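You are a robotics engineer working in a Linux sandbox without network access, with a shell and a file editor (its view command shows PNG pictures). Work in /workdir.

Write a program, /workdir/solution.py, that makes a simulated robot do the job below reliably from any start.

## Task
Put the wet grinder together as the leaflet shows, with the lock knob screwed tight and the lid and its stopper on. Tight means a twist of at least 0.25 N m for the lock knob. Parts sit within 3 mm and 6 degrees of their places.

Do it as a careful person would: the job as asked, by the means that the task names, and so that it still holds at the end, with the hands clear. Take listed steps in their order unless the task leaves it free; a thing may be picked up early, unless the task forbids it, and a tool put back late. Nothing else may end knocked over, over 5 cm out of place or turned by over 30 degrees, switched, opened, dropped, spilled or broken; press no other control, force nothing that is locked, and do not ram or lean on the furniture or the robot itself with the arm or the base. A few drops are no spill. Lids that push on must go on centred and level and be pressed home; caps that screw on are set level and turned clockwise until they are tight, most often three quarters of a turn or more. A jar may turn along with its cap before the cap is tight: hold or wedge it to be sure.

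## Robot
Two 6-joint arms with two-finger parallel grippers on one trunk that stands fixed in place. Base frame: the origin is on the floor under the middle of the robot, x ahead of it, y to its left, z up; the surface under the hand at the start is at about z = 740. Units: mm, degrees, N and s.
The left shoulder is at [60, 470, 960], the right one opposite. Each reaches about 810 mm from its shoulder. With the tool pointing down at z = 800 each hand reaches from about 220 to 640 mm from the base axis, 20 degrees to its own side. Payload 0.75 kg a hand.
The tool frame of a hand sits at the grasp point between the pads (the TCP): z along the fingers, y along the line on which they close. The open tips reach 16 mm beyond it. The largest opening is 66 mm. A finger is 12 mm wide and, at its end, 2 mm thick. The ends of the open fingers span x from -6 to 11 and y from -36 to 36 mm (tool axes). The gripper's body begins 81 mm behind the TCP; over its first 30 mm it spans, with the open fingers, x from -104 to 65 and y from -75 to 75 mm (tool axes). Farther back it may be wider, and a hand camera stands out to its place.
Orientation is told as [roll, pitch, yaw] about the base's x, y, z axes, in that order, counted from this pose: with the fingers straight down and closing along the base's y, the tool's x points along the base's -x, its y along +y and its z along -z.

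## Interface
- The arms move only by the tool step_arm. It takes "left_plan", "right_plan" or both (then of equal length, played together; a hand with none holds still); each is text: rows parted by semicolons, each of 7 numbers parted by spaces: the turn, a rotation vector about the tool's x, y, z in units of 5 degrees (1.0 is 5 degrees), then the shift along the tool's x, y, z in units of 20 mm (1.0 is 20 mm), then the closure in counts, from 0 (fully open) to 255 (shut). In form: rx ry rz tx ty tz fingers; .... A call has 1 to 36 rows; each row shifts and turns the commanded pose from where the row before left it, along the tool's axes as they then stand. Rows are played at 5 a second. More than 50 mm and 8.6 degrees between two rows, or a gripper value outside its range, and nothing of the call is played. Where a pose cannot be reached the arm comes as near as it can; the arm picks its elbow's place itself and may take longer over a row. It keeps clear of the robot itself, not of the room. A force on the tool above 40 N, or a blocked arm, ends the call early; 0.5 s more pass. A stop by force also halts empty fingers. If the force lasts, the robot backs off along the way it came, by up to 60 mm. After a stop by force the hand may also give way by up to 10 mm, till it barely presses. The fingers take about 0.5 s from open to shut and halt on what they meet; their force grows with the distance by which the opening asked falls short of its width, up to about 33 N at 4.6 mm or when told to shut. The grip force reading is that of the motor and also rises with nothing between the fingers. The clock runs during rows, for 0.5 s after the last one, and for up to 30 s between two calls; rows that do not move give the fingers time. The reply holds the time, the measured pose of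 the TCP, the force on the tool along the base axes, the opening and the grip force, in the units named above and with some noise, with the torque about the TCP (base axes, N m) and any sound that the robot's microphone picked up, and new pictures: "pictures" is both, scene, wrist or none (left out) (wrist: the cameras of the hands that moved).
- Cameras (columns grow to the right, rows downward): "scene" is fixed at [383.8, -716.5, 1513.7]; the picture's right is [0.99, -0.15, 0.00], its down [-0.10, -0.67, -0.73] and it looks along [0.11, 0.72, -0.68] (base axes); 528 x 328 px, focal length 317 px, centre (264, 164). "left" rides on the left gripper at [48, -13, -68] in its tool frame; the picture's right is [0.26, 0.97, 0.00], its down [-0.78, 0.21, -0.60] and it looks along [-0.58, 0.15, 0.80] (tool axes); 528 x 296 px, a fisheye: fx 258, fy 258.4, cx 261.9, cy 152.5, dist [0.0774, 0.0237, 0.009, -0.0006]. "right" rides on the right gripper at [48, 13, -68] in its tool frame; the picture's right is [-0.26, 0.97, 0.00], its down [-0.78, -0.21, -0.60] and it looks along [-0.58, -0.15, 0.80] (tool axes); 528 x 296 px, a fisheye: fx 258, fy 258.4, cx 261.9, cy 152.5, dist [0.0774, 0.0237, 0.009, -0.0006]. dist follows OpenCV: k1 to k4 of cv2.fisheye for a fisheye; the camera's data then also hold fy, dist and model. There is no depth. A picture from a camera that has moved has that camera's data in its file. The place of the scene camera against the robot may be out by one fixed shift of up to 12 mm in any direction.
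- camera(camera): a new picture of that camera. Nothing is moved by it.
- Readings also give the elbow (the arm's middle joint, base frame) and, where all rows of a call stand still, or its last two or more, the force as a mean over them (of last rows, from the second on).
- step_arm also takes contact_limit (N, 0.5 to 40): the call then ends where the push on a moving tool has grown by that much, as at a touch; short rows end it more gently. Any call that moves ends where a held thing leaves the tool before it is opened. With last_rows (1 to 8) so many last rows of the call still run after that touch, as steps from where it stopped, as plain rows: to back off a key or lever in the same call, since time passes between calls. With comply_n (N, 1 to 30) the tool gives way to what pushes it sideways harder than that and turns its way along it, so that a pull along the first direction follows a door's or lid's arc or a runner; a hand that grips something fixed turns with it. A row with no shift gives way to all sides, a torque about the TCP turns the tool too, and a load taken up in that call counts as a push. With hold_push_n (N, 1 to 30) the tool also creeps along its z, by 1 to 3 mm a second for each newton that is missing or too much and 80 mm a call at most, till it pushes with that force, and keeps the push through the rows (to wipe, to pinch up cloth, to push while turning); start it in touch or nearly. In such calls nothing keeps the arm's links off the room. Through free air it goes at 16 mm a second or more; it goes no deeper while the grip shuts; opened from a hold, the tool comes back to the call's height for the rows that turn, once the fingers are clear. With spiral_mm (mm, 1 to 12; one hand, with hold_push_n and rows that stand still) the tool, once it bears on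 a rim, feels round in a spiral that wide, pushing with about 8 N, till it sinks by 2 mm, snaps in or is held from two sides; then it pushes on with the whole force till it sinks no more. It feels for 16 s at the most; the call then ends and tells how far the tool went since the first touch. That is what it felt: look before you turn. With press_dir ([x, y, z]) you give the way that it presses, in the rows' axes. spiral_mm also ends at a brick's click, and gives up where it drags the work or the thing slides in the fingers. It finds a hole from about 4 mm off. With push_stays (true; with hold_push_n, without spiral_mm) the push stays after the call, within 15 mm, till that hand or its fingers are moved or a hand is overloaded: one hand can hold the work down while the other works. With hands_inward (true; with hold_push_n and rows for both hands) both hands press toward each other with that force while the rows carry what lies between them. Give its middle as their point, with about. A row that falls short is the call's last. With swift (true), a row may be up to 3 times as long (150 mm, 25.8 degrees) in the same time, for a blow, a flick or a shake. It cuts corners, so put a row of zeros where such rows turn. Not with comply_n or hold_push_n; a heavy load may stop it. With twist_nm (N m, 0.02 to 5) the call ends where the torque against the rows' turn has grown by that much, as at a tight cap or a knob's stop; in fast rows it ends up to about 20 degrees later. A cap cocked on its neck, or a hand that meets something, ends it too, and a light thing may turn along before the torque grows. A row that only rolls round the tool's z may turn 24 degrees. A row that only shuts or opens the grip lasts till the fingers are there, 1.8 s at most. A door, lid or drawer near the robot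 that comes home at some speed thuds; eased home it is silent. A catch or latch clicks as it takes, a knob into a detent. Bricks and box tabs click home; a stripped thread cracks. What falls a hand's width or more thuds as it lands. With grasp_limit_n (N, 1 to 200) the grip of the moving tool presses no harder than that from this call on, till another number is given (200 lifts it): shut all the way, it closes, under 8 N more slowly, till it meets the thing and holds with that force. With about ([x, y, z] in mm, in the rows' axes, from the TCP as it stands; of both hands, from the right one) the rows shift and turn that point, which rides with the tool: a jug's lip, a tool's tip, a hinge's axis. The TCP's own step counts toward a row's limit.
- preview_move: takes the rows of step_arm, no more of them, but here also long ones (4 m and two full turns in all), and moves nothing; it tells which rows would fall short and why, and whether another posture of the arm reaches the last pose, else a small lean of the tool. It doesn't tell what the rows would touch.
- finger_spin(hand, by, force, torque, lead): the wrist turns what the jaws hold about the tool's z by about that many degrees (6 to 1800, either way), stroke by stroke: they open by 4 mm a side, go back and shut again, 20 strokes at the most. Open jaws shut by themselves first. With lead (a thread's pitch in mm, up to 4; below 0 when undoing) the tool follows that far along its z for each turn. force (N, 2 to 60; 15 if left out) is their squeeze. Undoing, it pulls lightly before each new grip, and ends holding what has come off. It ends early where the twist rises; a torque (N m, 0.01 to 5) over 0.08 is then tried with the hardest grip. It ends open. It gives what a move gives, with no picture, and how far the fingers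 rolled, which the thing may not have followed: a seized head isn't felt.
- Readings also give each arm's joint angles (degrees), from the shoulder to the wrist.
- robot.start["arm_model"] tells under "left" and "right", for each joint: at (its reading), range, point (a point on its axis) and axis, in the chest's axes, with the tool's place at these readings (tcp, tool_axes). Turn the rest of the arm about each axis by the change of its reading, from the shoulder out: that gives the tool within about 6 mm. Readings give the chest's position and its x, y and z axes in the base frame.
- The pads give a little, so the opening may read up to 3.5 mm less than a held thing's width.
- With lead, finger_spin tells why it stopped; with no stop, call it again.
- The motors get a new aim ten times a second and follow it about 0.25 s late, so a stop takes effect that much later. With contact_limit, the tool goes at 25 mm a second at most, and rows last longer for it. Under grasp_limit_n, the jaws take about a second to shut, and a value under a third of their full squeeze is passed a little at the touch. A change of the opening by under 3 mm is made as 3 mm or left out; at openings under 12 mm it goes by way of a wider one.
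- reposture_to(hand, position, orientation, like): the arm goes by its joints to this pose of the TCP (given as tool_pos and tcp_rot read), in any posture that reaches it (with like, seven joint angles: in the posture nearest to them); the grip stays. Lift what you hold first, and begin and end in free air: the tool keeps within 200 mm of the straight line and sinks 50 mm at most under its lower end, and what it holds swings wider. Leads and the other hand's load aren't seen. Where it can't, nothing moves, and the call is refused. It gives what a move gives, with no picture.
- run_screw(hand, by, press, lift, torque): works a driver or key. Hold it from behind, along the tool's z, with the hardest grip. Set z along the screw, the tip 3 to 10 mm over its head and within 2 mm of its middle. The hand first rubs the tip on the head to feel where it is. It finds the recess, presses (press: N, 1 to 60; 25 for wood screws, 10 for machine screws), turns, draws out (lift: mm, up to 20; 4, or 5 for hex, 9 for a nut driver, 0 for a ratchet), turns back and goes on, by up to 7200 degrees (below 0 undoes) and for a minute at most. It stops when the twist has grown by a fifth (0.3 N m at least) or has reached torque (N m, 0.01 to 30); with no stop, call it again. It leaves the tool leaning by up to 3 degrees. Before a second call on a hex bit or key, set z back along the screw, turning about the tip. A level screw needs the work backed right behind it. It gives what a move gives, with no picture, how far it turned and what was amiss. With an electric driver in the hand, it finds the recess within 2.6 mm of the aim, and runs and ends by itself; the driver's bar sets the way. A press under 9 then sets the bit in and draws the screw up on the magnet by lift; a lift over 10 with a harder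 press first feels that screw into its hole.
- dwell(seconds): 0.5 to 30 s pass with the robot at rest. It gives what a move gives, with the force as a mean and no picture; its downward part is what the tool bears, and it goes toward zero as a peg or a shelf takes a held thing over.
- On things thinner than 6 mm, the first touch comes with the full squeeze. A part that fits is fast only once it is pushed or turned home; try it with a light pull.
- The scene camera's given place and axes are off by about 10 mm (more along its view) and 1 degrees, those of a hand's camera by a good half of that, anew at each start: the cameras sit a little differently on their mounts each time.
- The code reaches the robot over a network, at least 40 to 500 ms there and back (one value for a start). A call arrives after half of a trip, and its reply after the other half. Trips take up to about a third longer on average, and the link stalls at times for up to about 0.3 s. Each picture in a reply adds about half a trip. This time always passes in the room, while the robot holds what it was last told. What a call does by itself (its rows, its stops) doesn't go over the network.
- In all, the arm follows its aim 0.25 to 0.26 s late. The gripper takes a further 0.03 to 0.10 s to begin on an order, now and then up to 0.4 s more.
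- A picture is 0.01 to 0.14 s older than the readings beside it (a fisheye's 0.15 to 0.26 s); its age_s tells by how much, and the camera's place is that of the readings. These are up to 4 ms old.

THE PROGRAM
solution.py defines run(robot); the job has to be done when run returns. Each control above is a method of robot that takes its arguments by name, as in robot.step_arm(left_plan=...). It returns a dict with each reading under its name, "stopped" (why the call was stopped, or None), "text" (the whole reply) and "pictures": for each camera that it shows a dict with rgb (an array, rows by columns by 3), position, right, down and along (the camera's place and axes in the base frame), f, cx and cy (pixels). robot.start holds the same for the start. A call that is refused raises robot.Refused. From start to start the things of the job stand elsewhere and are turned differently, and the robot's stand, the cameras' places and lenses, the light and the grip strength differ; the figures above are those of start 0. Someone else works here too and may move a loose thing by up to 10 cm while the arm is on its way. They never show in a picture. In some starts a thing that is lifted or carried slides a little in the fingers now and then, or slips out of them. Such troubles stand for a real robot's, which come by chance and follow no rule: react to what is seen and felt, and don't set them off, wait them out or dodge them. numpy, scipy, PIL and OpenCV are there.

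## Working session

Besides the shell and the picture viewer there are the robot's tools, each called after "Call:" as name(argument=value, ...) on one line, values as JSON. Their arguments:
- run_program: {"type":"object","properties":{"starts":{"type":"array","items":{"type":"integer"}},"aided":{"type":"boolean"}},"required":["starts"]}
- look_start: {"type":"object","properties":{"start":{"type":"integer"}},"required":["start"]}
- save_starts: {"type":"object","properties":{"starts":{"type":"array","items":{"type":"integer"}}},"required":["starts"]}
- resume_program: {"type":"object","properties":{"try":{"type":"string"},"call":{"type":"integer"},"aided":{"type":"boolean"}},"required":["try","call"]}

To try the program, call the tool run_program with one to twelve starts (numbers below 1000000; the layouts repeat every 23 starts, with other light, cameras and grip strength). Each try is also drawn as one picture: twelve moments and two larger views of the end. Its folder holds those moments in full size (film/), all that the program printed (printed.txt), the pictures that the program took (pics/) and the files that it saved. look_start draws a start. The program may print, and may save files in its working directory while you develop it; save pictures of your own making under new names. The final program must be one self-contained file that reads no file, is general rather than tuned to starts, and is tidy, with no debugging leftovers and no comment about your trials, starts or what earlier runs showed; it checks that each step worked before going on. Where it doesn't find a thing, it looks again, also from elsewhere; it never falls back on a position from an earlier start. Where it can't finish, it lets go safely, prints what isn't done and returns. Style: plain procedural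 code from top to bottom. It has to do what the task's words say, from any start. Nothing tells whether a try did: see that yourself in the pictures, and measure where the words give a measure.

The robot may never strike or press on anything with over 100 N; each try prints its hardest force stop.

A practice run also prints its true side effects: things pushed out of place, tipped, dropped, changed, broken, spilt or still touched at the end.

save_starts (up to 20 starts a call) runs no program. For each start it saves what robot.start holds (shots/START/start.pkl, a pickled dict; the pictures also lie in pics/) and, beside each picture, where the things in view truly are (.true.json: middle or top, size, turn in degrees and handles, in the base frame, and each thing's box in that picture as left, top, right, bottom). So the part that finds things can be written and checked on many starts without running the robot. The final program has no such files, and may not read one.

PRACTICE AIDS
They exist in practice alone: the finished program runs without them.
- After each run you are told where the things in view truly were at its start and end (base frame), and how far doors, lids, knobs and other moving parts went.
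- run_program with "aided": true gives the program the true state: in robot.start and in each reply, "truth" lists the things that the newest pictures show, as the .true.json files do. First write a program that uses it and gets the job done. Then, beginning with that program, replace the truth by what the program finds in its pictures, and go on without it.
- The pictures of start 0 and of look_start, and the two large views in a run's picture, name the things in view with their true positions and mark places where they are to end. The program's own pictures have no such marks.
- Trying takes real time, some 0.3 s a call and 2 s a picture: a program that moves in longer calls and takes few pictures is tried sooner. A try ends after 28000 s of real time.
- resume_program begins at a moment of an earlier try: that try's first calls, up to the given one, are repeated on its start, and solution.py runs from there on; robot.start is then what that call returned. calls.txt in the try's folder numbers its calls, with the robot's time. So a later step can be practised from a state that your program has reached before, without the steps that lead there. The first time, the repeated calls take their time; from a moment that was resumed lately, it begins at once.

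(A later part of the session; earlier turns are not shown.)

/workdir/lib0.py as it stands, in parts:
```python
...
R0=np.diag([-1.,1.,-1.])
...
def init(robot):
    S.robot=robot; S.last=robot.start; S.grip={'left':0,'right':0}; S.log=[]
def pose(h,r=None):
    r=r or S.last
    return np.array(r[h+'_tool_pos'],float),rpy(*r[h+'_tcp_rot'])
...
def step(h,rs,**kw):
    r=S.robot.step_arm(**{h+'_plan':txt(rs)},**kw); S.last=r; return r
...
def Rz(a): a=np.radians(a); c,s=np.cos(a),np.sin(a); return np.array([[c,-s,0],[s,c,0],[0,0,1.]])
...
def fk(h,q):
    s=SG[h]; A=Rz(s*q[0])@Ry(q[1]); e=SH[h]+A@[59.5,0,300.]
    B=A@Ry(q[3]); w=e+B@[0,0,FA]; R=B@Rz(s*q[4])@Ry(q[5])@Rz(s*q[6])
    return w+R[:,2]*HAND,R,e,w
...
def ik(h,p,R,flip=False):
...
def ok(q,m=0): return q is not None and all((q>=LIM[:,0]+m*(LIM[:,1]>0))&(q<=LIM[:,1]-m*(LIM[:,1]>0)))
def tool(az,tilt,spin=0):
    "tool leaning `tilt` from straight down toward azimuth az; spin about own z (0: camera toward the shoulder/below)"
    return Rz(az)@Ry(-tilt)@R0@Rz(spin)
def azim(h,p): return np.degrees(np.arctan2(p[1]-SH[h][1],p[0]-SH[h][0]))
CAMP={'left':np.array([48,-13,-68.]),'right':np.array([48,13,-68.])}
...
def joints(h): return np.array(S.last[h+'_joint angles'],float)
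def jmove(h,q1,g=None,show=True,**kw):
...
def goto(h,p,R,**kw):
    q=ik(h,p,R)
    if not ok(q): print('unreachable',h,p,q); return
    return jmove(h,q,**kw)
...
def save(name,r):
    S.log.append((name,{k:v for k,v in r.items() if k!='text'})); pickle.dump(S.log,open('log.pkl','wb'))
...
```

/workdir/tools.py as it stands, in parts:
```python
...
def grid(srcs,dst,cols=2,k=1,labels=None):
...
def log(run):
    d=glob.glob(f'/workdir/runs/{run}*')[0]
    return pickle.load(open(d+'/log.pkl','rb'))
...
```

View /workdir/tmp/a.png

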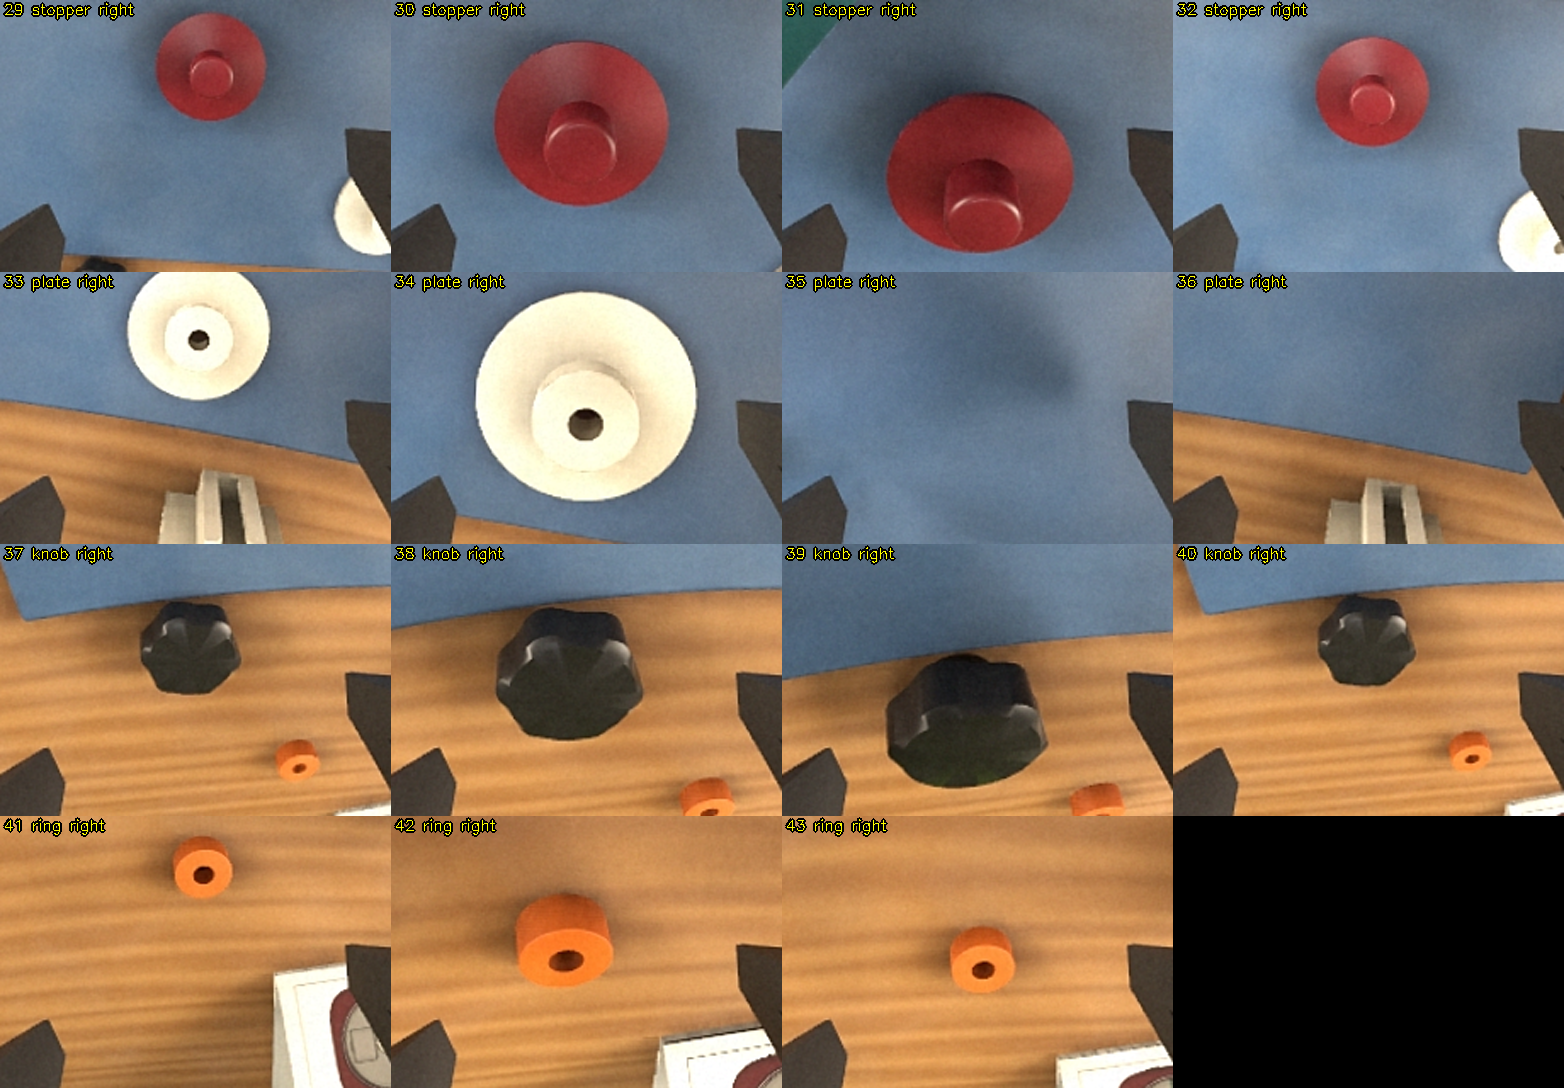

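View /workdir/tmp/b.png

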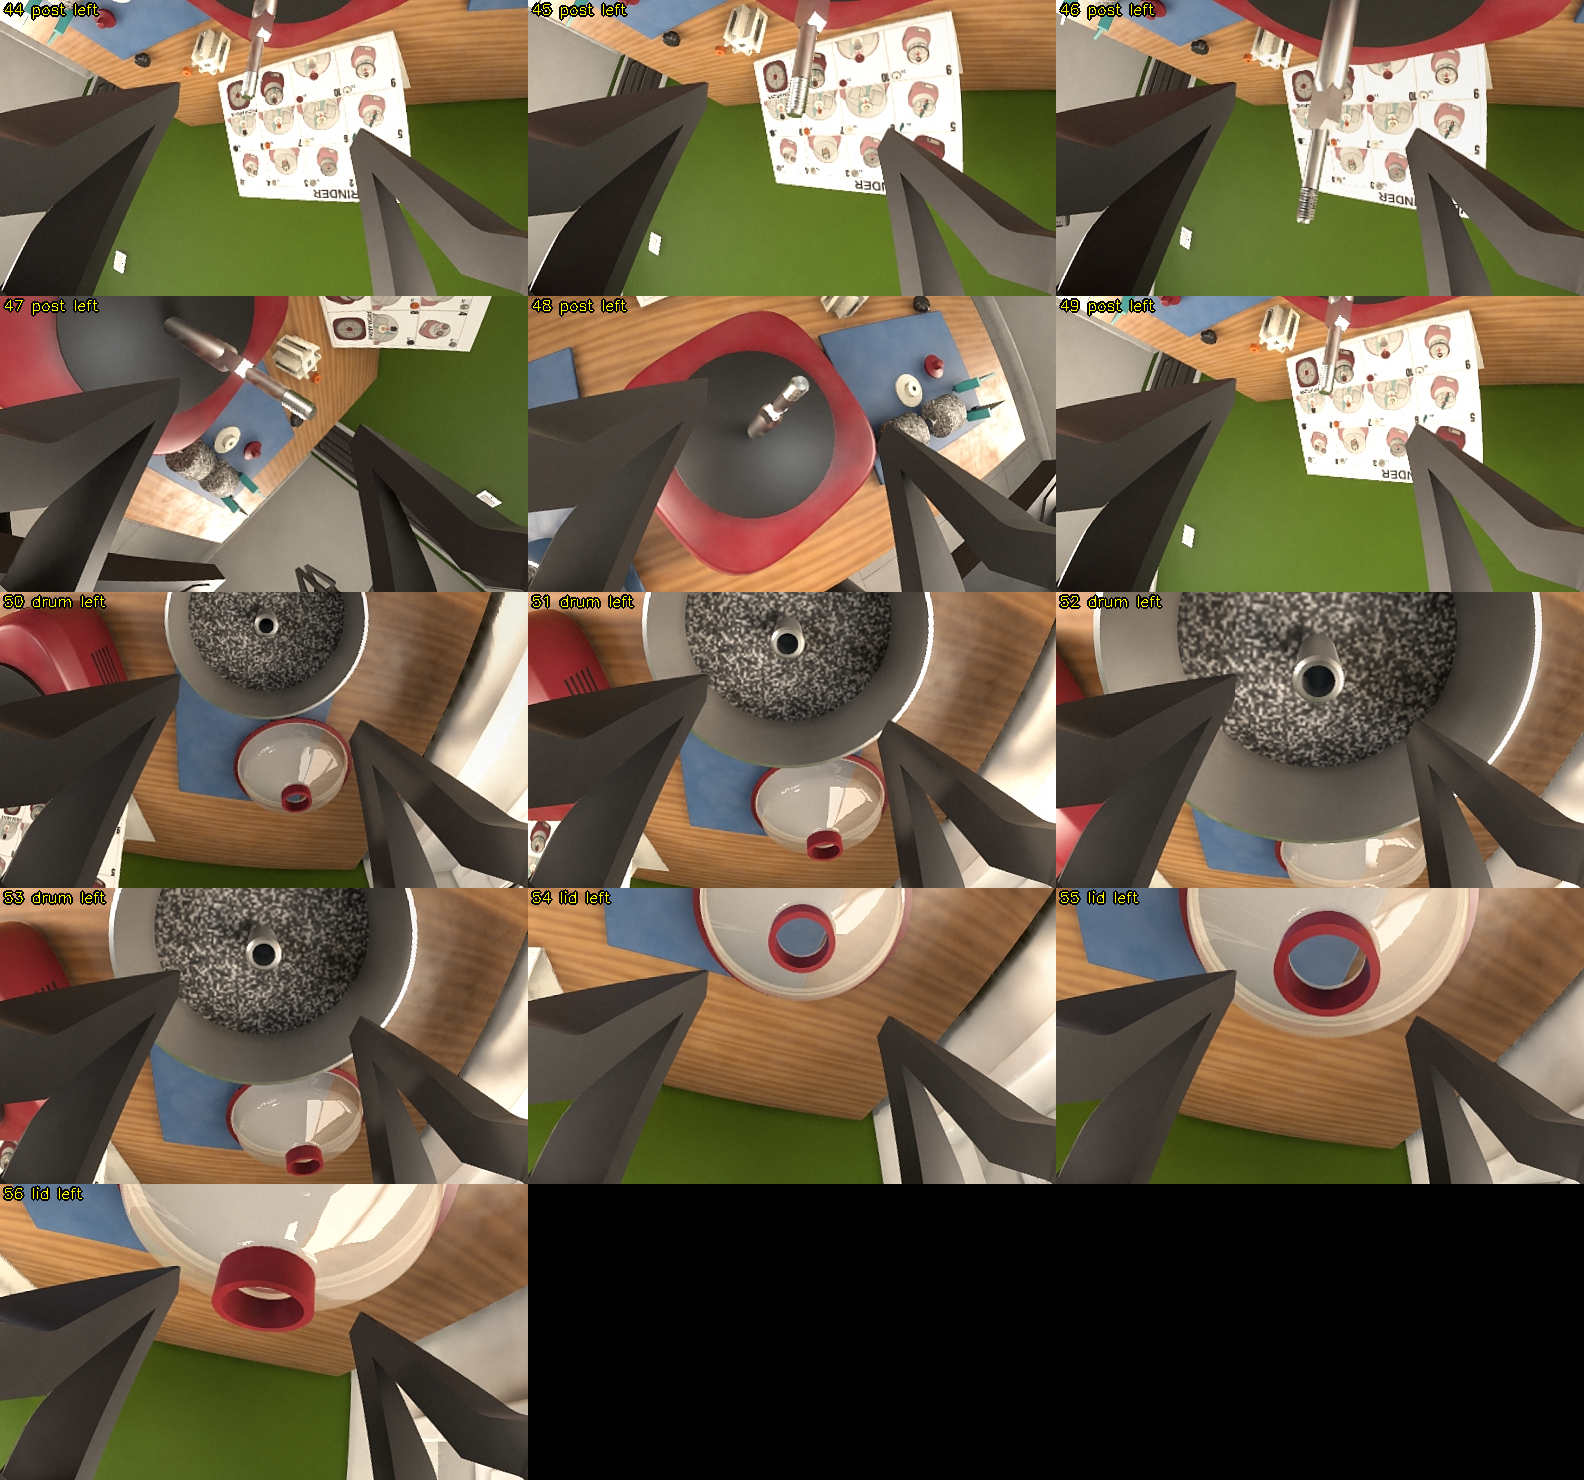

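```bash
cd /workdir; cat > geo.py <<'EOF'
from lib0 import *
from tools import *
from scipy.optimize import least_squares
def camR(p): 
    R=np.array([p['right'],p['down'],p['along']],float).T
    u,s,v=np.linalg.svd(R); return u@v
def proj(p,X):
    X=np.atleast_2d(X)
    if 'dist' not in p: return X[:,:2]/X[:,2:]*p['f']+[p['cx'],p['cy']]
    r=np.hypot(X[:,0],X[:,1])+1e-9; th=np.arctan2(r,X[:,2]); k=p['dist']; t2=th*th
    d=th*(1+t2*(k[0]+t2*(k[1]+t2*(k[2]+t2*k[3]))))/r
    return np.c_[X[:,0]*d*p['f']+p['cx'],X[:,1]*d*p['fy']+p['cy']]
def unproj(p,uv):
    uv=np.atleast_2d(uv).astype(float)
    x=(uv[:,0]-p['cx'])/p['f']; y=(uv[:,1]-p['cy'])/p.get('fy',p['f'])
    if 'dist' not in p:
        d=np.c_[x,y,np.ones(len(x))]; return d/np.linalg.norm(d,axis=1)[:,None]
    r=np.hypot(x,y)+1e-12; k=p['dist']; th=r.copy()
    for _ in range(8):
        t2=th*th; th-=(th*(1+t2*(k[0]+t2*(k[1]+t2*(k[2]+t2*k[3]))))-r)/(1+t2*(3*k[0]+t2*(5*k[1]+t2*(7*k[2]+9*t2*k[3]))))
    s=np.sin(th)/r
    return np.c_[x*s,y*s,np.cos(th)]
def corners(t):
    s=np.array(t['size'])/2; C=np.array([[a,b,c] for a in(-1,1) for b in(-1,1) for c in(-1,1)])*s
    return C@Rz(t['yaw']).T+t['centre']
EOF
cat > /tmp/k.py <<'EOF'
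import sys; sys.path.insert(0,'/workdir')
from geo import *
L=log('006')
for i in (19,44,50):
    n,r=L[i]; print(n,r['truth'] if i==19 else '')
    for c,p in r['pictures'].items():
        print({k:v for k,v in p.items() if k!='rgb'})
EOF
python3 /tmp/k.py | cut -c1-2500
```

```text
roller [{'name': 'grinder base', 'centre': [500.0, 86.0, 875.0], 'size': [248.0, 252.0, 270.0], 'yaw': -76.0, 'tilt': 0, 'foot_top_z': [740.0, 1009.0]}, {'name': 'grinder drum', 'centre': [390.0, 421.0, 795.0], 'size': [213.0, 213.0, 95.0], 'yaw': 86.0, 'tilt': 0, 'foot_top_z': [748.0, 843.0]}, {'name': 'roller holder', 'centre': [680.0, -166.0, 771.0], 'size': [63.0, 63.0, 62.0], 'yaw': 92.0, 'tilt': 0, 'foot_top_z': [740.0, 802.0]}, {'name': 'stone roller', 'centre': [419.0, -137.0, 782.0], 'size': [67.0, 68.0, 68.0], 'yaw': -90.0, 'tilt': 6, 'foot_top_z': [744.0, 819.0]}, {'name': 'batter wiper', 'centre': [390.0, -368.0, 785.0], 'size': [78.0, 18.0, 74.0], 'yaw': -90.0, 'tilt': 0, 'foot_top_z': [748.0, 822.0]}, {'name': 'stone roller', 'centre': [419.0, -242.0, 782.0], 'size': [67.0, 68.0, 68.0], 'yaw': -90.0, 'tilt': 6, 'foot_top_z': [744.0, 819.0]}, {'name': 'batter wiper', 'centre': [450.0, -368.0, 785.0], 'size': [78.0, 18.0, 74.0], 'yaw': -90.0, 'tilt': 0, 'foot_top_z': [748.0, 822.0]}, {'name': 'pressure plate', 'centre': [576.0, -198.0, 756.0], 'size': [62.0, 62.0, 16.0], 'yaw': 180.0, 'tilt': 0, 'foot_top_z': [748.0, 764.0]}, {'name': 'buffer ring', 'centre': [736.0, -302.0, 746.0], 'size': [24.0, 23.0, 12.0], 'yaw': -155.0, 'tilt': 0, 'foot_top_z': [740.0, 752.0]}, {'name': 'grinder lid', 'centre': [645.0, 496.0, 792.0], 'size': [216.0, 216.0, 88.0], 'yaw': 73.0, 'tilt': 0, 'foot_top_z': [748.0, 836.0]}, {'name': 'lid stopper', 'centre': [508.0, -305.0, 763.0], 'size': [48.0,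 48.0, 30.0], 'yaw': 90.0, 'tilt': 0, 'foot_top_z': [748.0, 778.0]}, {'name': 'lock knob', 'centre': [643.0, -360.0, 752.0], 'size': [38.0, 38.0, 24.0], 'yaw': 77.0, 'tilt': 0, 'foot_top_z': [740.0, 764.0]}, {'name': 'draining board', 'centre': [490.0, -260.0, 751.0], 'size': [330.0, 270.0, 22.0], 'yaw': -90.0, 'tilt': 0, 'foot_top_z': [740.0, 762.0]}]
{'position': array([ 366.8, -229.3,  979.6]), 'right': array([-0.4,  0.9,  0. ]), 'down': array([0.7, 0.3, 0.6]), 'along': array([ 0.6,  0.2, -0.8]), 'f': 258.0, 'cx': 261.9, 'cy': 152.5, 'fy': 258.4, 'dist': array([ 0.1,  0. ,  0. , -0. ]), 'model': 'fisheye', 'age_s': 0.19}
post 
{'position': array([ 397.6,  166. , 1076.4]), 'right': array([ 0.5,  0.9, -0.2]), 'down': array([0.3, 0. , 1. ]), 'along': array([ 0.8, -0.5, -0.2]), 'f': 258.0, 'cx': 261.9, 'cy': 152.5, 'fy': 258.4, 'dist': array([ 0.1,  0. ,  0. , -0. ]), 'model': 'fisheye', 'age_s': 0.205}
drum 
{'position': array([ 340. ,  418.1, 1117.6]), 'right': array([-0.1,  1. , -0. ]), 'down': array([0.8, 0.1, 0.6]), 'along': array([ 0.6,  0. , -0.8]), 'f': 258.0, 'cx': 261.9, 'cy': 152.5, 'fy': 258.4, 'dist': array([ 0.1,  0. ,  0. , -0. ]), 'model': 'fisheye', 'age_s': 0.194}
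```

```bash
cd /workdir; cat > /tmp/main.py <<'EOF'
BODY=np.array([[x,y,z] for x in(-104,65) for y in(-75,75) for z in(-81,-150)]+[[0,y,16] for y in(-36,36)])
def clear(h,q):
    p,R,e,w=fk(h,q); P=np.vstack([p+BODY@R.T,w,(w+e)/2])
    if P[:,2].min()<870: return False
    if np.any((np.hypot(P[:,0]-500,P[:,1]-86)<190)&(P[:,2]<930)): return False
    if np.any((np.hypot(P[:,0]-500,P[:,1]-86)<110)&(P[:,2]<1050)): return False
    if np.any((P[:,0]>760+ (P[:,2]-740)*0.4)): return False
    return True
def run(robot):
    init(robot)
    rng=np.random.default_rng(1)
    goto('left',[300,550,1050],tool(20,0))
    for h,lo,hi,tg in (('right',[250,-500,900],[700,-20,1120],[[420,-200,770],[600,-200,750],[850,-50,850]]),('left',[250,30,920],[700,550,1120],[[390,420,770],[450,-150,750],[850,-20,850]])):
        n=0
        while n<36:
            p=rng.uniform(lo,hi); R=tool(azim(h,p)+rng.uniform(-60,60),rng.uniform(0,75),rng.uniform(-175,175))
            q=ik(h,p,R)
            if not ok(q,8) or q[3]<25 or q[5]<15: continue
            c=p+R@CAMP[h]; a=R@np.array([-.3,0,.95])
            if max(a@(np.array(t)-c)/np.linalg.norm(np.array(t)-c) for t in tg)<0.96: continue
            q0=joints(h)
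            if np.abs(q-q0).max()>130 or not all(clear(h,q0+(q-q0)*s) for s in np.linspace(0.05,1,15)): continue
            jmove(h,q,show=False)
            save('cal',step(h,[[0]*7],pictures='wrist')); n+=1
            if n%6==0:
                for sg in (1,-1):
                    d=sg*np.array([2,-2,0,-2,4,4,4])
                    jmove(h,q+d,show=False); jmove(h,q,show=False)
                    save('rep',step(h,[[0]*7],pictures='wrist'))
        if h=='right':
            jmove(h,np.r_[joints(h)[0],0,0,70,joints(h)[4:]])
            goto('right',[300,-550,1050],tool(-20,0))
EOF
cat lib0.py /tmp/main.py > solution.py
```

```text
(no output)
```

Call:
run_program(starts=[0,23], aided=true)

```text
start 0: the program ran to its end; ended at 455 s after 225 calls; force stops 0; side effects: none; picture: runs/007_start0/film.png
truly, at the start (base frame, mm): grinder base middle [500.0, 86.0, 875.0], turned -76.0 degrees; grinder drum middle [390.0, 421.0, 795.0], turned 86.0 degrees; roller holder middle [680.0, -166.0, 771.0], turned 92.0 degrees; stone roller middle [419.0, -137.0, 782.0], turned -90.0 degrees; batter wiper middle [390.0, -368.0, 785.0], turned -90.0 degrees; stone roller middle [419.0, -242.0, 782.0], turned -90.0 degrees; batter wiper middle [450.0, -368.0, 785.0], turned -90.0 degrees; pressure plate middle [576.0, -198.0, 756.0], turned 180.0 degrees; buffer ring middle [736.0, -302.0, 746.0], turned -155.0 degrees; grinder lid middle [645.0, 496.0, 792.0], turned 73.0 degrees; lid stopper middle [508.0, -305.0, 763.0], turned 90.0 degrees; lock knob middle [643.0, -360.0, 752.0], turned 77.0 degrees; draining board middle [490.0, -260.0, 751.0], turned -90.0 degrees
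truly, at the end (base frame, mm): grinder base middle [500.0, 86.0, 875.0], turned -76.0 degrees; grinder drum middle [390.0, 421.0, 795.0], turned 86.0 degrees; roller holder middle [680.0, -166.0, 771.0], turned 92.0 degrees; stone roller middle [419.0, -137.0, 782.0], turned -90.0 degrees; batter wiper middle [390.0, -368.0, 785.0], turned -90.0 degrees; stone roller middle [419.0, -242.0, 782.0], turned -90.0 degrees; batter wiper middle [450.0, -368.0, 785.0], turned -90.0 degrees; pressure plate middle [576.0, -198.0, 756.0], turned 180.0 degrees; buffer ring middle [736.0, -302.0, 746.0], turned -155.0 degrees; grinder lid middle [645.0, 496.0, 792.0], turned 73.0 degrees; lid stopper middle [508.0, -305.0, 763.0], turned 90.0 degrees; lock knob middle [643.0, -360.0, 752.0], turned 77.0 degrees; draining board middle [510.0, 414.0, 744.0], turned -94.0 degrees
truly, parts that move: second window handle turns from 0 (shut) to 90 (open) degrees: 0 at the start, 0 to 0 on the way, 0 at the end
left jmove [-18.4 -20.    0.  112.4   0.   87.6   1.6] got [-18.5 -19.4   0.  112.5   1.   87.8   1.3] [ 1.1 -3.  -3.2] F [6.0, 0.5, 3.3] None
right jmove [32.7  0.   0.  70.   0.2 58.9 53.6] got [32.9 -0.1  0.  68.7  0.4 60.  53.7] [-3.3  1.   7.3] F [-4.8, -4.1, -6.2] None
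right jmove [-18.4 -20.    0.  112.4   0.   87.6   1.6] got [-18.6 -19.4   0.  112.2   1.5  87.    1.3] [ 5.   2.8 -1.6] F [5.9, -1.4, 1.5] None

start 23: the program ran to its end; ended at 467 s after 225 calls; force stops 0; side effects: none; picture: runs/007_start23/film.png
truly, at the start (base frame, mm): grinder base middle [500.0, 86.0, 875.0], turned -76.0 degrees; grinder drum middle [390.0, 421.0, 795.0], turned 86.0 degrees; roller holder middle [680.0, -166.0, 771.0], turned 92.0 degrees; stone roller middle [419.0, -137.0, 782.0], turned -90.0 degrees; batter wiper middle [390.0, -368.0, 785.0], turned -90.0 degrees; stone roller middle [419.0, -242.0, 782.0], turned -90.0 degrees; batter wiper middle [450.0, -368.0, 785.0], turned -90.0 degrees; pressure plate middle [576.0, -198.0, 756.0], turned 180.0 degrees; buffer ring middle [736.0, -302.0, 746.0], turned -155.0 degrees; grinder lid middle [645.0, 496.0, 792.0], turned 73.0 degrees; lid stopper middle [508.0, -305.0, 763.0], turned 90.0 degrees; lock knob middle [643.0, -360.0, 752.0], turned 77.0 degrees; draining board middle [490.0, -260.0, 751.0], turned -90.0 degrees; draining board middle [510.0, 414.0, 744.0], turned -94.0 degrees
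truly, at the end (base frame, mm): grinder base middle [500.0, 86.0, 875.0], turned -76.0 degrees; grinder drum middle [390.0, 421.0, 795.0], turned 86.0 degrees; roller holder middle [680.0, -166.0, 771.0], turned 92.0 degrees; stone roller middle [419.0, -137.0, 782.0], turned -90.0 degrees; batter wiper middle [390.0, -368.0, 785.0], turned -90.0 degrees; stone roller middle [419.0, -242.0, 782.0], turned -90.0 degrees; batter wiper middle [450.0, -368.0, 785.0], turned -90.0 degrees; pressure plate middle [576.0, -198.0, 756.0], turned 180.0 degrees; buffer ring middle [736.0, -302.0, 746.0], turned -155.0 degrees; grinder lid middle [645.0, 496.0, 792.0], turned 73.0 degrees; lid stopper middle [508.0, -305.0, 763.0], turned 90.0 degrees; lock knob middle [643.0, -360.0, 752.0], turned 77.0 degrees; draining board middle [510.0, 414.0, 744.0], turned -94.0 degrees
truly, parts that move: second window handle turns from 0 (shut) to 90 (open) degrees: 0 at the start, 0 to 0 on the way, 0 at the end
left jmove [-18.4 -20.    0.  112.4   0.   87.6   1.6] got [-18.9 -19.3   0.  112.2   1.2  87.8   0.9] [ 2.2 -1.3 -2. ] F [5.5, -0.1, 3.5] None
right jmove [32.5  0.   0.  70.   0.3 59.6 53.4] got [32.6 -1.1  0.  70.2  0.1 59.8 53.7] [-5.  -3.3  7.6] F [-6.2, -4.3, -5.7] None
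right jmove [-18.4 -20.    0.  112.4   0.   87.6   1.6] got [-18.2 -19.7   0.  112.6   1.4  86.8   1.6] [ 4.5  4.5 -2.3] F [6.0, -0.8, 1.9] None
```

```bash
ls /workdir/runs
```

```text
002_start1
004_start0
005_start0
006_start0
007_start0
007_start23
```

```bash
cd /workdir; ls -l --time-style=full-iso runs/007_start0 runs/007_start23 | cut -c20-; cat > sfm.py <<'EOF'
from geo import *
import scipy.sparse as sp, scipy.sparse.linalg as spl
def fmask(h,L):
    ims=np.array([r['pictures'][h]['rgb'].max(2) for n,r in L if h in r['pictures']])
    m=np.percentile(ims,60,axis=0)<125
    return m
def feats(p,mask):
    g=cv2.cvtColor(p['rgb'],cv2.COLOR_RGB2GRAY)
    k,d=cv2.SIFT_create(1500,contrastThreshold=0.012).detectAndCompute(g,mask)
    d=np.sqrt(d/d.sum(1,keepdims=True))
    return np.array([x.pt for x in k])-0.25,d
if __name__=='__main__':
    L=log('007_start0')
    ims=[]
    for h in ('left','right'):
        a=np.array([r['pictures'][h]['rgb'].astype(float) for n,r in L if h in r['pictures']])
        ims.append(a.mean(0)[:,:,::-1].astype(np.uint8))
    L=log('007_start23')
    for h in ('left','right'):
        a=np.array([r['pictures'][h]['rgb'].astype(float) for n,r in L if h in r['pictures']])
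        ims.append(a.mean(0)[:,:,::-1].astype(np.uint8))
    grid(ims,'tmp/a.png',2,1.5)
EOF
python3 sfm.py
```

```text
agent     4567 1970-01-01 00:00:00.000000000 +0000 calls.txt
agent     4096 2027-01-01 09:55:12.597234431 +0000 film
agent  1604645 1970-01-01 00:00:00.000000000 +0000 film.png
agent 45365506 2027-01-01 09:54:56.801233854 +0000 log.pkl
agent    12288 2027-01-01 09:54:56.763420476 +0000 pics
agent      421 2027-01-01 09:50:38.902038945 +0000 printed.txt
agent     6462 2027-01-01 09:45:13.842811380 +0000 solution.py



agent     4569 1970-01-01 00:00:00.000000000 +0000 calls.txt
agent     4096 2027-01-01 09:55:25.497234903 +0000 film
agent  1552221 1970-01-01 00:00:00.000000000 +0000 film.png
agent 45366068 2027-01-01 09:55:11.017234374 +0000 log.pkl
agent    12288 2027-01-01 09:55:10.977387098 +0000 pics
agent      422 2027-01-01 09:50:45.767139066 +0000 printed.txt
agent     6462 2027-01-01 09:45:12.806852002 +0000 solution.py
```

View /workdir/tmp/a.png

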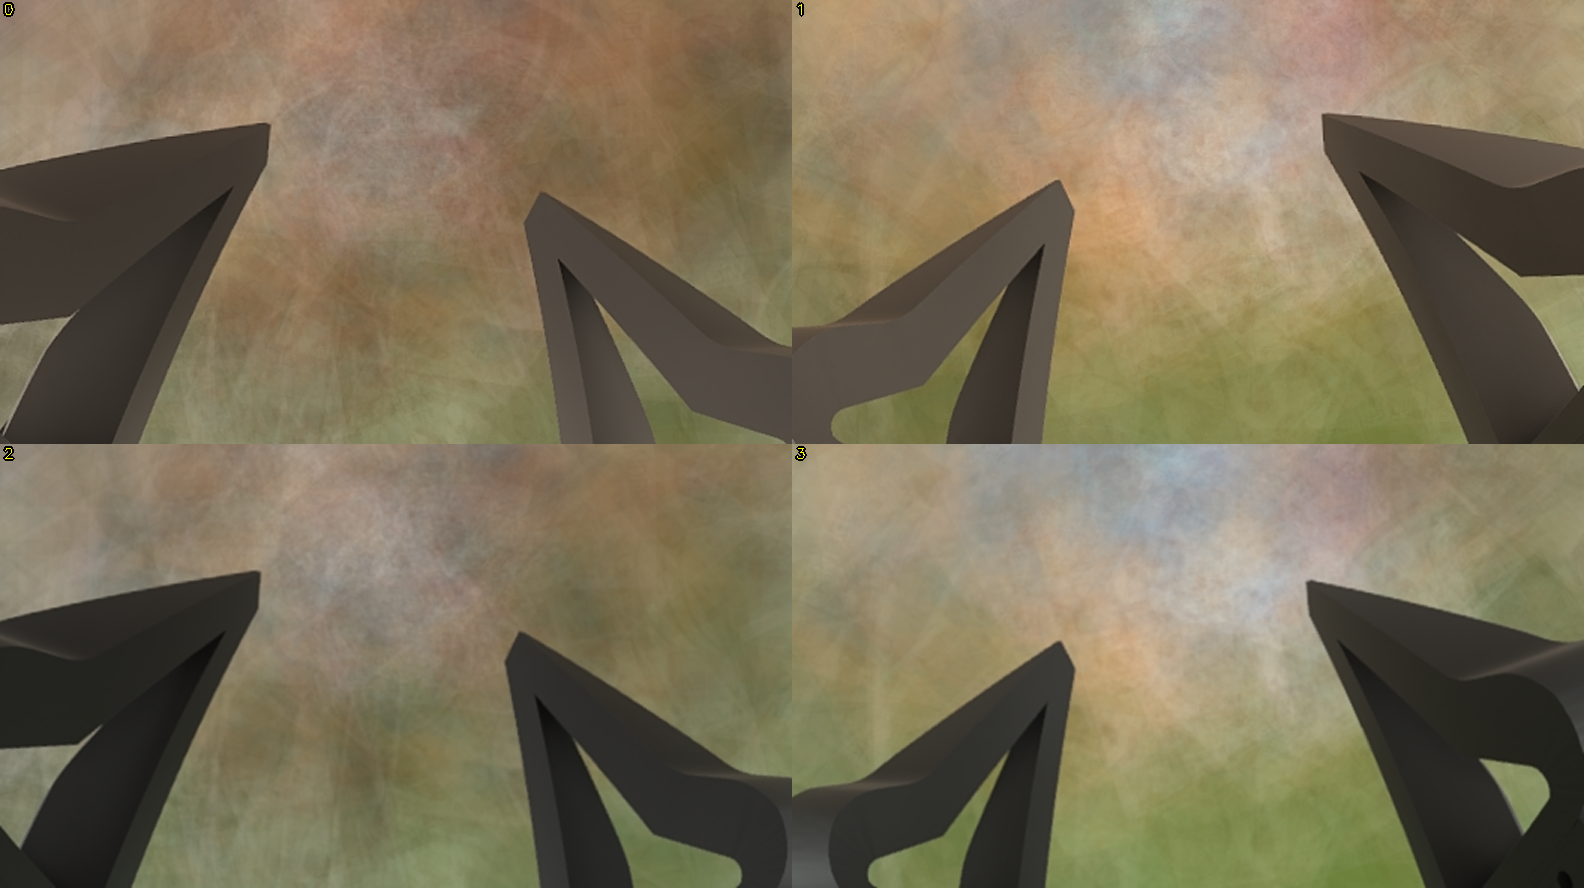

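```bash
cd /workdir; cat > sfm.py <<'EOF'
from geo import *
import scipy.sparse as sp, scipy.sparse.linalg as spl
def fmask(h,L):
    a=np.array([r['pictures'][h]['rgb'].astype(np.float32) for n,r in L if h in r['pictures']])
    ch=(a.max(3)-a.min(3)).mean(0); 
    m=(cv2.GaussianBlur(ch,(0,0),1)>30).astype(np.uint8)
    return cv2.erode(m,np.ones((9,9),np.uint8))*255
def feats(p,mask):
    g=cv2.cvtColor(p['rgb'],cv2.COLOR_RGB2GRAY)
    k,d=cv2.SIFT_create(1500,contrastThreshold=0.015,enable_precise_upscale=True).detectAndCompute(g,mask)
    d=np.sqrt(d/d.sum(1,keepdims=True))
    return np.array([x.pt for x in k]),d
def skew(v):
    K=np.zeros((len(v),3,3)); K[:,0,1]=-v[:,2];K[:,0,2]=v[:,1];K[:,1,0]=v[:,2];K[:,1,2]=-v[:,0];K[:,2,0]=-v[:,1];K[:,2,1]=v[:,0]; return K
def tracks(V):
    par={}
    def find(a):
        while par.setdefault(a,a)!=a: a=par[a]
        return a
    for i,a in enumerate(V):
        for j in range(i):
            b=V[j]
            if a['R'][:,2]@b['R'][:,2]<0.2: continue
            Sm=a['d']@b['d'].T; m=Sm.argmax(1); s=np.sort(Sm,1)[:,-2:]
            d1=np.sqrt(np.maximum(2-2*s[:,1],0)); d2=np.sqrt(2-2*s[:,0])
            I=np.where((d1<0.8*d2)&(Sm.argmax(0)[m]==np.arange(len(m))))[0]; J=m[I]
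            if len(I)<12: continue
            ra=a['r'][I]; rb=b['r'][J]; t=b['c']-a['c']
            if np.linalg.norm(t)>40:
                n=np.cross(t,ra@a['R'].T); n/=np.linalg.norm(n,axis=1)[:,None]
                k=np.abs((n*(rb@b['R'].T)).sum(1))<0.25; I,J,ra,rb=I[k],J[k],ra[k],rb[k]
            if len(I)<12: continue
            E,k=cv2.findEssentialMat(ra[:,:2]/ra[:,2:],rb[:,:2]/rb[:,2:],np.eye(3),cv2.RANSAC,.999,1./258)
            if k is None or k.sum()<12: continue
            for x,y in zip(I[k.ravel()>0],J[k.ravel()>0]):
                par[find((i,x))]=find((j,y))
    T={}
    for a in list(par): T.setdefault(find(a),[]).append(a)
    return [t for t in T.values() if len(t)>=3 and len({a for a,_ in t})==len(t)]
def triang(C,D):
    P=np.eye(3)-D[:,:,None]*D[:,None,:]
    return np.linalg.solve(P.sum(0)+1e-9*np.eye(3),np.einsum('nij,nj->i',P,C))
def ba(V,T,X,it=20,sig=(30,.2),sc=1.5):
    ci=np.array([a for t in T for a,_ in t]); pi=np.array([k for k,t in enumerate(T) for _ in t]); ob=np.array([V[a]['r'][b] for t in T for a,b in t])
    e1=np.cross(ob,[0,1,0]); e1/=np.linalg.norm(e1,axis=1)[:,None]; Bs=np.stack([e1,np.cross(ob,e1)],1)*258
    n=len(V); N=len(ci)
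    for k in range(it):
        R=np.array([v['R'] for v in V]); C=np.array([v['c'] for v in V])
        Y=np.einsum('nji,nj->ni',R[ci],X[pi]-C[ci]); d=np.linalg.norm(Y,axis=1); u=Y/d[:,None]
        res=np.einsum('nij,nj->ni',Bs,u); e=np.linalg.norm(res,axis=1); e[(u*ob).sum(1)<0]=1e3
        s=max(sc,20*0.6**k); w=1/np.sqrt(1+(e/s)**2)
        Jy=Bs@(np.eye(3)-u[:,:,None]*u[:,None,:])/d[:,None,None]*w[:,None,None]
        Jx=Jy@R[ci].transpose(0,2,1); Jc=np.concatenate([-Jx,Jy@skew(Y)],2)
        rr=np.arange(2*N).reshape(N,2,1)
        A=sp.csr_matrix((Jc.ravel(),(np.broadcast_to(rr,Jc.shape).ravel(),np.broadcast_to((ci[:,None]*6+np.arange(6))[:,None,:],Jc.shape).ravel())),(2*N,6*n))
        B=sp.csr_matrix((Jx.ravel(),(np.broadcast_to(rr,Jx.shape).ravel(),np.broadcast_to((pi[:,None]*3+np.arange(3))[:,None,:],Jx.shape).ravel())),(2*N,3*len(X)))
        r=(res*w[:,None]).ravel()
        Hp=np.zeros((len(X),3,3)); np.add.at(Hp,pi,Jx.transpose(0,2,1)@Jx); Hp+=np.eye(3)*2e-4
        Hi=sp.bsr_matrix((np.linalg.inv(Hp),np.arange(len(X)),np.arange(len(X)+1))).tocsr()
        W=A.T@B; pw=np.tile([1/sig[0]**2]*3+[1/sig[1]**2]*3,n)
        pr=np.concatenate([np.r_[v['c']-v['c0'],Rot.from_matrix(v['R0'].T@v['R']).as_rotvec()] for v in V])
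        Hs=(A.T@A-W@Hi@W.T).toarray()+np.diag(pw); g=A.T@r-W@(Hi@(B.T@r))+pw*pr
        dc=-np.linalg.solve(Hs,g); X=X-(Hi@(B.T@r+W.T@dc)).reshape(-1,3)
        for v,x in zip(V,dc.reshape(-1,6)): v['c']=v['c']+x[:3]; v['R']=v['R']@Rot.from_rotvec(x[3:]).as_matrix()
    for i,v in enumerate(V): v['n']=int(((ci==i)&(e<2)).sum())
    print('median err',np.median(e),'inl',(e<2).mean(),N)
    return X,e,pi
def run(name,ML=None):
    L=log(name); M={h:fmask(h,ML or L) for h in('left','right')}; V=[]
    for k,(n,r) in enumerate(L):
        for h in('left','right'):
            if h in r['pictures']:
                p=r['pictures'][h]; uv,d=feats(p,M[h])
                V.append(dict(k=k,h=h,name=n,uv=uv,d=d,r=unproj(p,uv),c=np.array(p['position']),R=camR(p),c0=np.array(p['position']),R0=camR(p),q=np.array(r[h+'_joint angles']),F=r[h+'_ft_force'],tool=pose(h,r)))
    T=tracks(V); X=[];T2=[]
    for t in T:
        C=np.array([V[a]['c'] for a,b in t]); D=np.array([V[a]['R']@V[a]['r'][b] for a,b in t])
        if (D@D.T).min()>np.cos(.15): continue
        x=triang(C,D)
        if ((x-C)*D).sum(1).min()>40: X.append(x);T2.append(t)
    X,e,pi=ba(V,T2,np.array(X))
    good=np.array([e[pi==k].max()<4 for k in range(len(X))])
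    T2=[t for t,g in zip(T2,good) if g]; X,e,pi=ba(V,T2,X[good],sc=.7)
    for v in V: v.pop('d')
    pickle.dump((V,T2,X),open(f'tmp/sfm_{name}.pkl','wb'))
    return V,T2,X
if __name__=='__main__':
    for name in sys.argv[1:]:
        V,T,X=run(name)
        for v in V[::4]: print(v['k'],v['h'],v['name'],v['n'],v['c']-v['c0'],np.degrees(Rot.from_matrix(v['R']@v['R0'].T).as_rotvec()),v['q'])
EOF
time python3 sfm.py 007_start0 007_start23
```

```text
median err 0.3051071719407995 inl 0.8942791477731536 16099
median err 0.19658624420846416 inl 0.967101664452606 12797
0 right cal 35 [-3.6 -1.  -2.4] [-0.6 -0.5 -0.9] [ 15.  -13.6   0.  131.6  33.1  49.6  90.7]
4 right cal 107 [2.4 0.9 1.3] [-0.2  1.6  0.5] [ -6.4  15.4   0.   98.5  54.6  61.5 -67.2]
8 right cal 110 [ 2.2 -4.4  0.9] [ 0.6 -0.2 -0.4] [ 28.6 -22.8   0.  129.   13.5  47.   32.4]
12 right cal 102 [-0.2  2.2  3.7] [ 0.6 -0.5 -0.8] [ 27.   14.5   0.   77.4 -17.9  51.5 -17.6]
16 right cal 87 [ 0.7 -3.7  0.4] [ 0.1 -1.2 -1.5] [45.6 11.8  0.  75.   7.8 85.4 78.7]
20 right cal 189 [ 3.6 -1.7  3. ] [-0.1  0.  -1. ] [ 27.1  -4.2   0.  101.4   6.4  69.1   6.2]
24 right cal 100 [-1.1  6.9  5.8] [ 0.   0.3 -0.5] [ 26.2  12.4   0.   98.7 -15.5  18.4 -75.2]
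28 right cal 111 [-5.8  5.7  4.1] [-0.2 -1.9 -2. ] [  42.8   28.6    0.    52.5  -34.6   81.3 -102.6]
32 right cal 144 [-3.8  1.7 -2.5] [ 1.1 -0.3  0.7] [ 21.7  22.7   0.   98.2 109.2  25.2  -2.1]
36 right cal 89 [ 4.3 -0.9  0.9] [0.2 1.6 1.3] [ -8.5   7.6   0.  119.1  68.1  51.4 -96.3]
40 right cal 73 [4.  0.9 3.6] [-0.9  1.  -0.3] [ 20.6   0.5   0.  113.8  26.4  56.5 -55. ]
44 right cal 89 [0.2 8.4 4.4] [ 1.  -0.   0.2] [  42.1   -6.6    0.   142.2 -118.2   30.6   30.9]
48 left cal 73 [-0.7 -0.2  0. ] [ 1.5  1.2 -1.8] [  3.7 -29.8   0.  116.5  22.4  58.2 -55.7]
52 left cal 363 [-4.7  0.9  0.4] [ 1.9  1.3 -1. ] [   5.9    3.6    0.    91.4    1.9   78.6 -136.9]
56 left cal 176 [ 2.7  2.2 -0.9] [ 1.5  0.5 -1.7] [ 28.7 -21.1   0.  124.2   8.3  33.8  26. ]
60 left cal 63 [ 1.7 -0.1 -3.6] [ 0.5 -0.  -2.4] [ 55.5   1.4   0.  114.4  33.3  33.4  11.4]
64 left cal 75 [-3.1 -3.7 -2.5] [ 1.1 -1.6 -1.8] [  8.9  38.7   0.   58.8  67.3  55.9 103.7]
68 left cal 67 [ 1.2 -1.9 -0.3] [ 2.   1.  -1.3] [ 16.3  11.5   0.   89.7  12.1  25.2 -62.2]
72 left cal 36 [ 5.7  0.2 -3.3] [ 1.9 -0.7  0.4] [ 40.1 -18.9   0.  134.8 -52.7  23.2  53.2]
76 left cal 307 [-3.1 -0.5 -2.7] [ 1.3  0.6 -1.4] [-17.5 -27.3   0.  123.4  17.   73.7 103.5]
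80 left cal 49 [-1.6 -0.7 -4.9] [ 1.4  0.  -2.5] [ 26.1 -28.4   0.  124.5  36.6  60.5 -92.7]
84 left cal 51 [-4.9 -3.  -2. ] [ 1.6 -0.2 -2.1] [ -12.3   42.3    0.    43.6   54.6   72.6 -111.4]
88 left cal 46 [-4.3  0.1 -1.3] [ 2.3  0.1 -1.3] [ 39.9  16.5   0.   67.   14.7  77.  -89.3]
92 left cal 64 [-0.3 -5.8  1.4] [ 1.2 -0.8 -2.8] [  2.5 -53.3   0.  150.9  71.2  45.4 -53.6]
median err 0.30487560058428353 inl 0.9029510496517862 19959
median err 0.20695257174056664 inl 0.9713563073031932 15815
0 right cal 51 [7.8 1.1 4. ] [-1.4  0.7  0.1] [ 15.6 -13.2   0.  131.6  33.1  49.4  90.7]
4 right cal 166 [-1.   1.  -0.4] [-0.5  0.9  0.2] [ -6.3  14.8   0.   98.8  54.6  61.3 -67. ]
8 right cal 162 [ 0.9 -2.2  1.9] [-0.5 -0.6 -0.4] [ 28.5 -22.4   0.  128.4  13.5  47.8  32.5]
12 right cal 133 [-1.7  0.1 -0.1] [ 0.5 -1.3 -0.1] [ 26.8  14.1   0.   78.4 -17.7  50.8 -17.4]
16 right cal 116 [0.2 0.5 3.7] [-1.3 -1.2 -1. ] [45.6 12.1  0.  74.8  7.8 85.3 79.1]
20 right cal 234 [ 0.2 -1.4  2.2] [-0.8 -1.  -0.7] [ 27.   -4.5   0.  101.4   6.6  69.1   6.8]
24 right cal 111 [ 2.  -1.3  4.6] [0.6 0.1 0.9] [ 25.9  12.7   0.   98.6 -15.7  18.1 -75.2]
28 right cal 167 [-1.8 -2.   7.9] [ 0.6 -1.4 -0.7] [  42.5   28.9    0.    52.4  -34.5   81.  -102.8]
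32 right cal 168 [-3.1  5.1  4.7] [0.1 0.8 1. ] [ 21.6  22.6   0.   98.2 108.8  25.2  -1.1]
36 right cal 121 [ 0.7 -0.4 -2.4] [0.1 0.9 0.8] [ -8.3   7.6   0.  119.2  68.2  51.  -96.9]
40 right cal 112 [ 1.7 -5.5  1.6] [-0.7 -0.1 -0.2] [ 21.1   0.2   0.  113.1  26.1  57.3 -53.8]
44 right cal 124 [ 5.3 -2.2  1.4] [ 1.5 -0.4  1.9] [  42.2   -6.6    0.   142.2 -119.4   30.8   32. ]
48 left cal 95 [-2.  -1.2 -0.8] [ 1.9  1.1 -1.6] [  4.  -29.9   0.  116.7  22.6  57.9 -55.7]
52 left cal 396 [ 0.3 -4.2  0.7] [ 1.4  1.5 -1.4] [   5.8    3.1    0.    90.7    2.1   78.9 -137.7]
56 left cal 214 [ 0.2  2.1 -2.8] [ 1.9  0.7 -1.7] [ 28.1 -20.6   0.  123.9   8.9  33.9  25.4]
60 left cal 88 [ 4.9  2.  -2.3] [ 0.6 -0.  -2.6] [ 55.4   1.3   0.  114.2  33.3  33.7  11.7]
64 left cal 70 [-8.3 -3.6  1.1] [ 0.9 -1.6 -1.8] [  8.7  38.6   0.   58.9  67.2  55.6 103.6]
68 left cal 86 [-2.9  1.2  0.3] [ 2.3  0.9 -0.9] [ 16.3  11.3   0.   89.4  11.3  25.7 -61.6]
72 left cal 54 [6.2 5.3 3.3] [2.5 0.2 0.1] [ 39.9 -19.2   0.  134.3 -50.4  23.3  50.7]
76 left cal 329 [-5.1 -9.7 -1.9] [ 0.8  0.8 -1.9] [-17.6 -27.2   0.  123.4  17.1  73.9 103.2]
80 left cal 97 [ 4.7 -2.3 -0.6] [ 1.5 -0.2 -2.3] [ 26.1 -28.3   0.  124.5  36.8  60.1 -92.7]
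84 left cal 48 [-4.7  0.1 -1.3] [ 1.8 -0.3 -1.9] [ -12.    43.     0.    42.7   54.3   72.7 -111. ]
88 left cal 46 [ 4.3 -0.1  2.1] [ 1.9  0.1 -1.5] [ 40.1  16.3   0.   67.5  14.4  76.4 -89.3]
92 left cal 68 [-1.4 -5.1 -2.7] [ 1.7 -0.8 -2.4] [  2.4 -53.5   0.  151.6  71.8  45.1 -54.5]
real	1m32.004s
user	2m53.130s
sys	0m0.568s
```

```bash
cd /workdir; cat > /tmp/k.py <<'EOF'
import sys; sys.path.insert(0,'/workdir')
from sfm import *
ims=[]
for name in ('007_start0','007_start23'):
    V,T,X=pickle.load(open(f'tmp/sfm_{name}.pkl','rb'))
    im=np.zeros((800,800,3),np.uint8)
    for x,t in zip(X,T):
        c=cv2.applyColorMap(np.uint8([[np.clip((x[2]-700)*2,0,255)]]),cv2.COLORMAP_JET)[0,0]
        cv2.circle(im,(int((700-x[1])*.6),int((1300-x[0])*.6)),1,[int(a) for a in c],-1)
    ims.append(im)
    im=np.zeros((800,800,3),np.uint8)
    for x,t in zip(X,T):
        if x[0]<1000: cv2.circle(im,(int((700-x[1])*.6),int((900-x[2])*2)),0,[255]*3,-1)
        if -500<x[1]<-100: cv2.circle(im,(int((x[0]-200)),int((1080-x[2])*2)),0,[0,255,0],-1)
    ims.append(im)
grid(ims,'tmp/a.png',2,.9)
EOF
python3 /tmp/k.py
```

```text
(no output)
```

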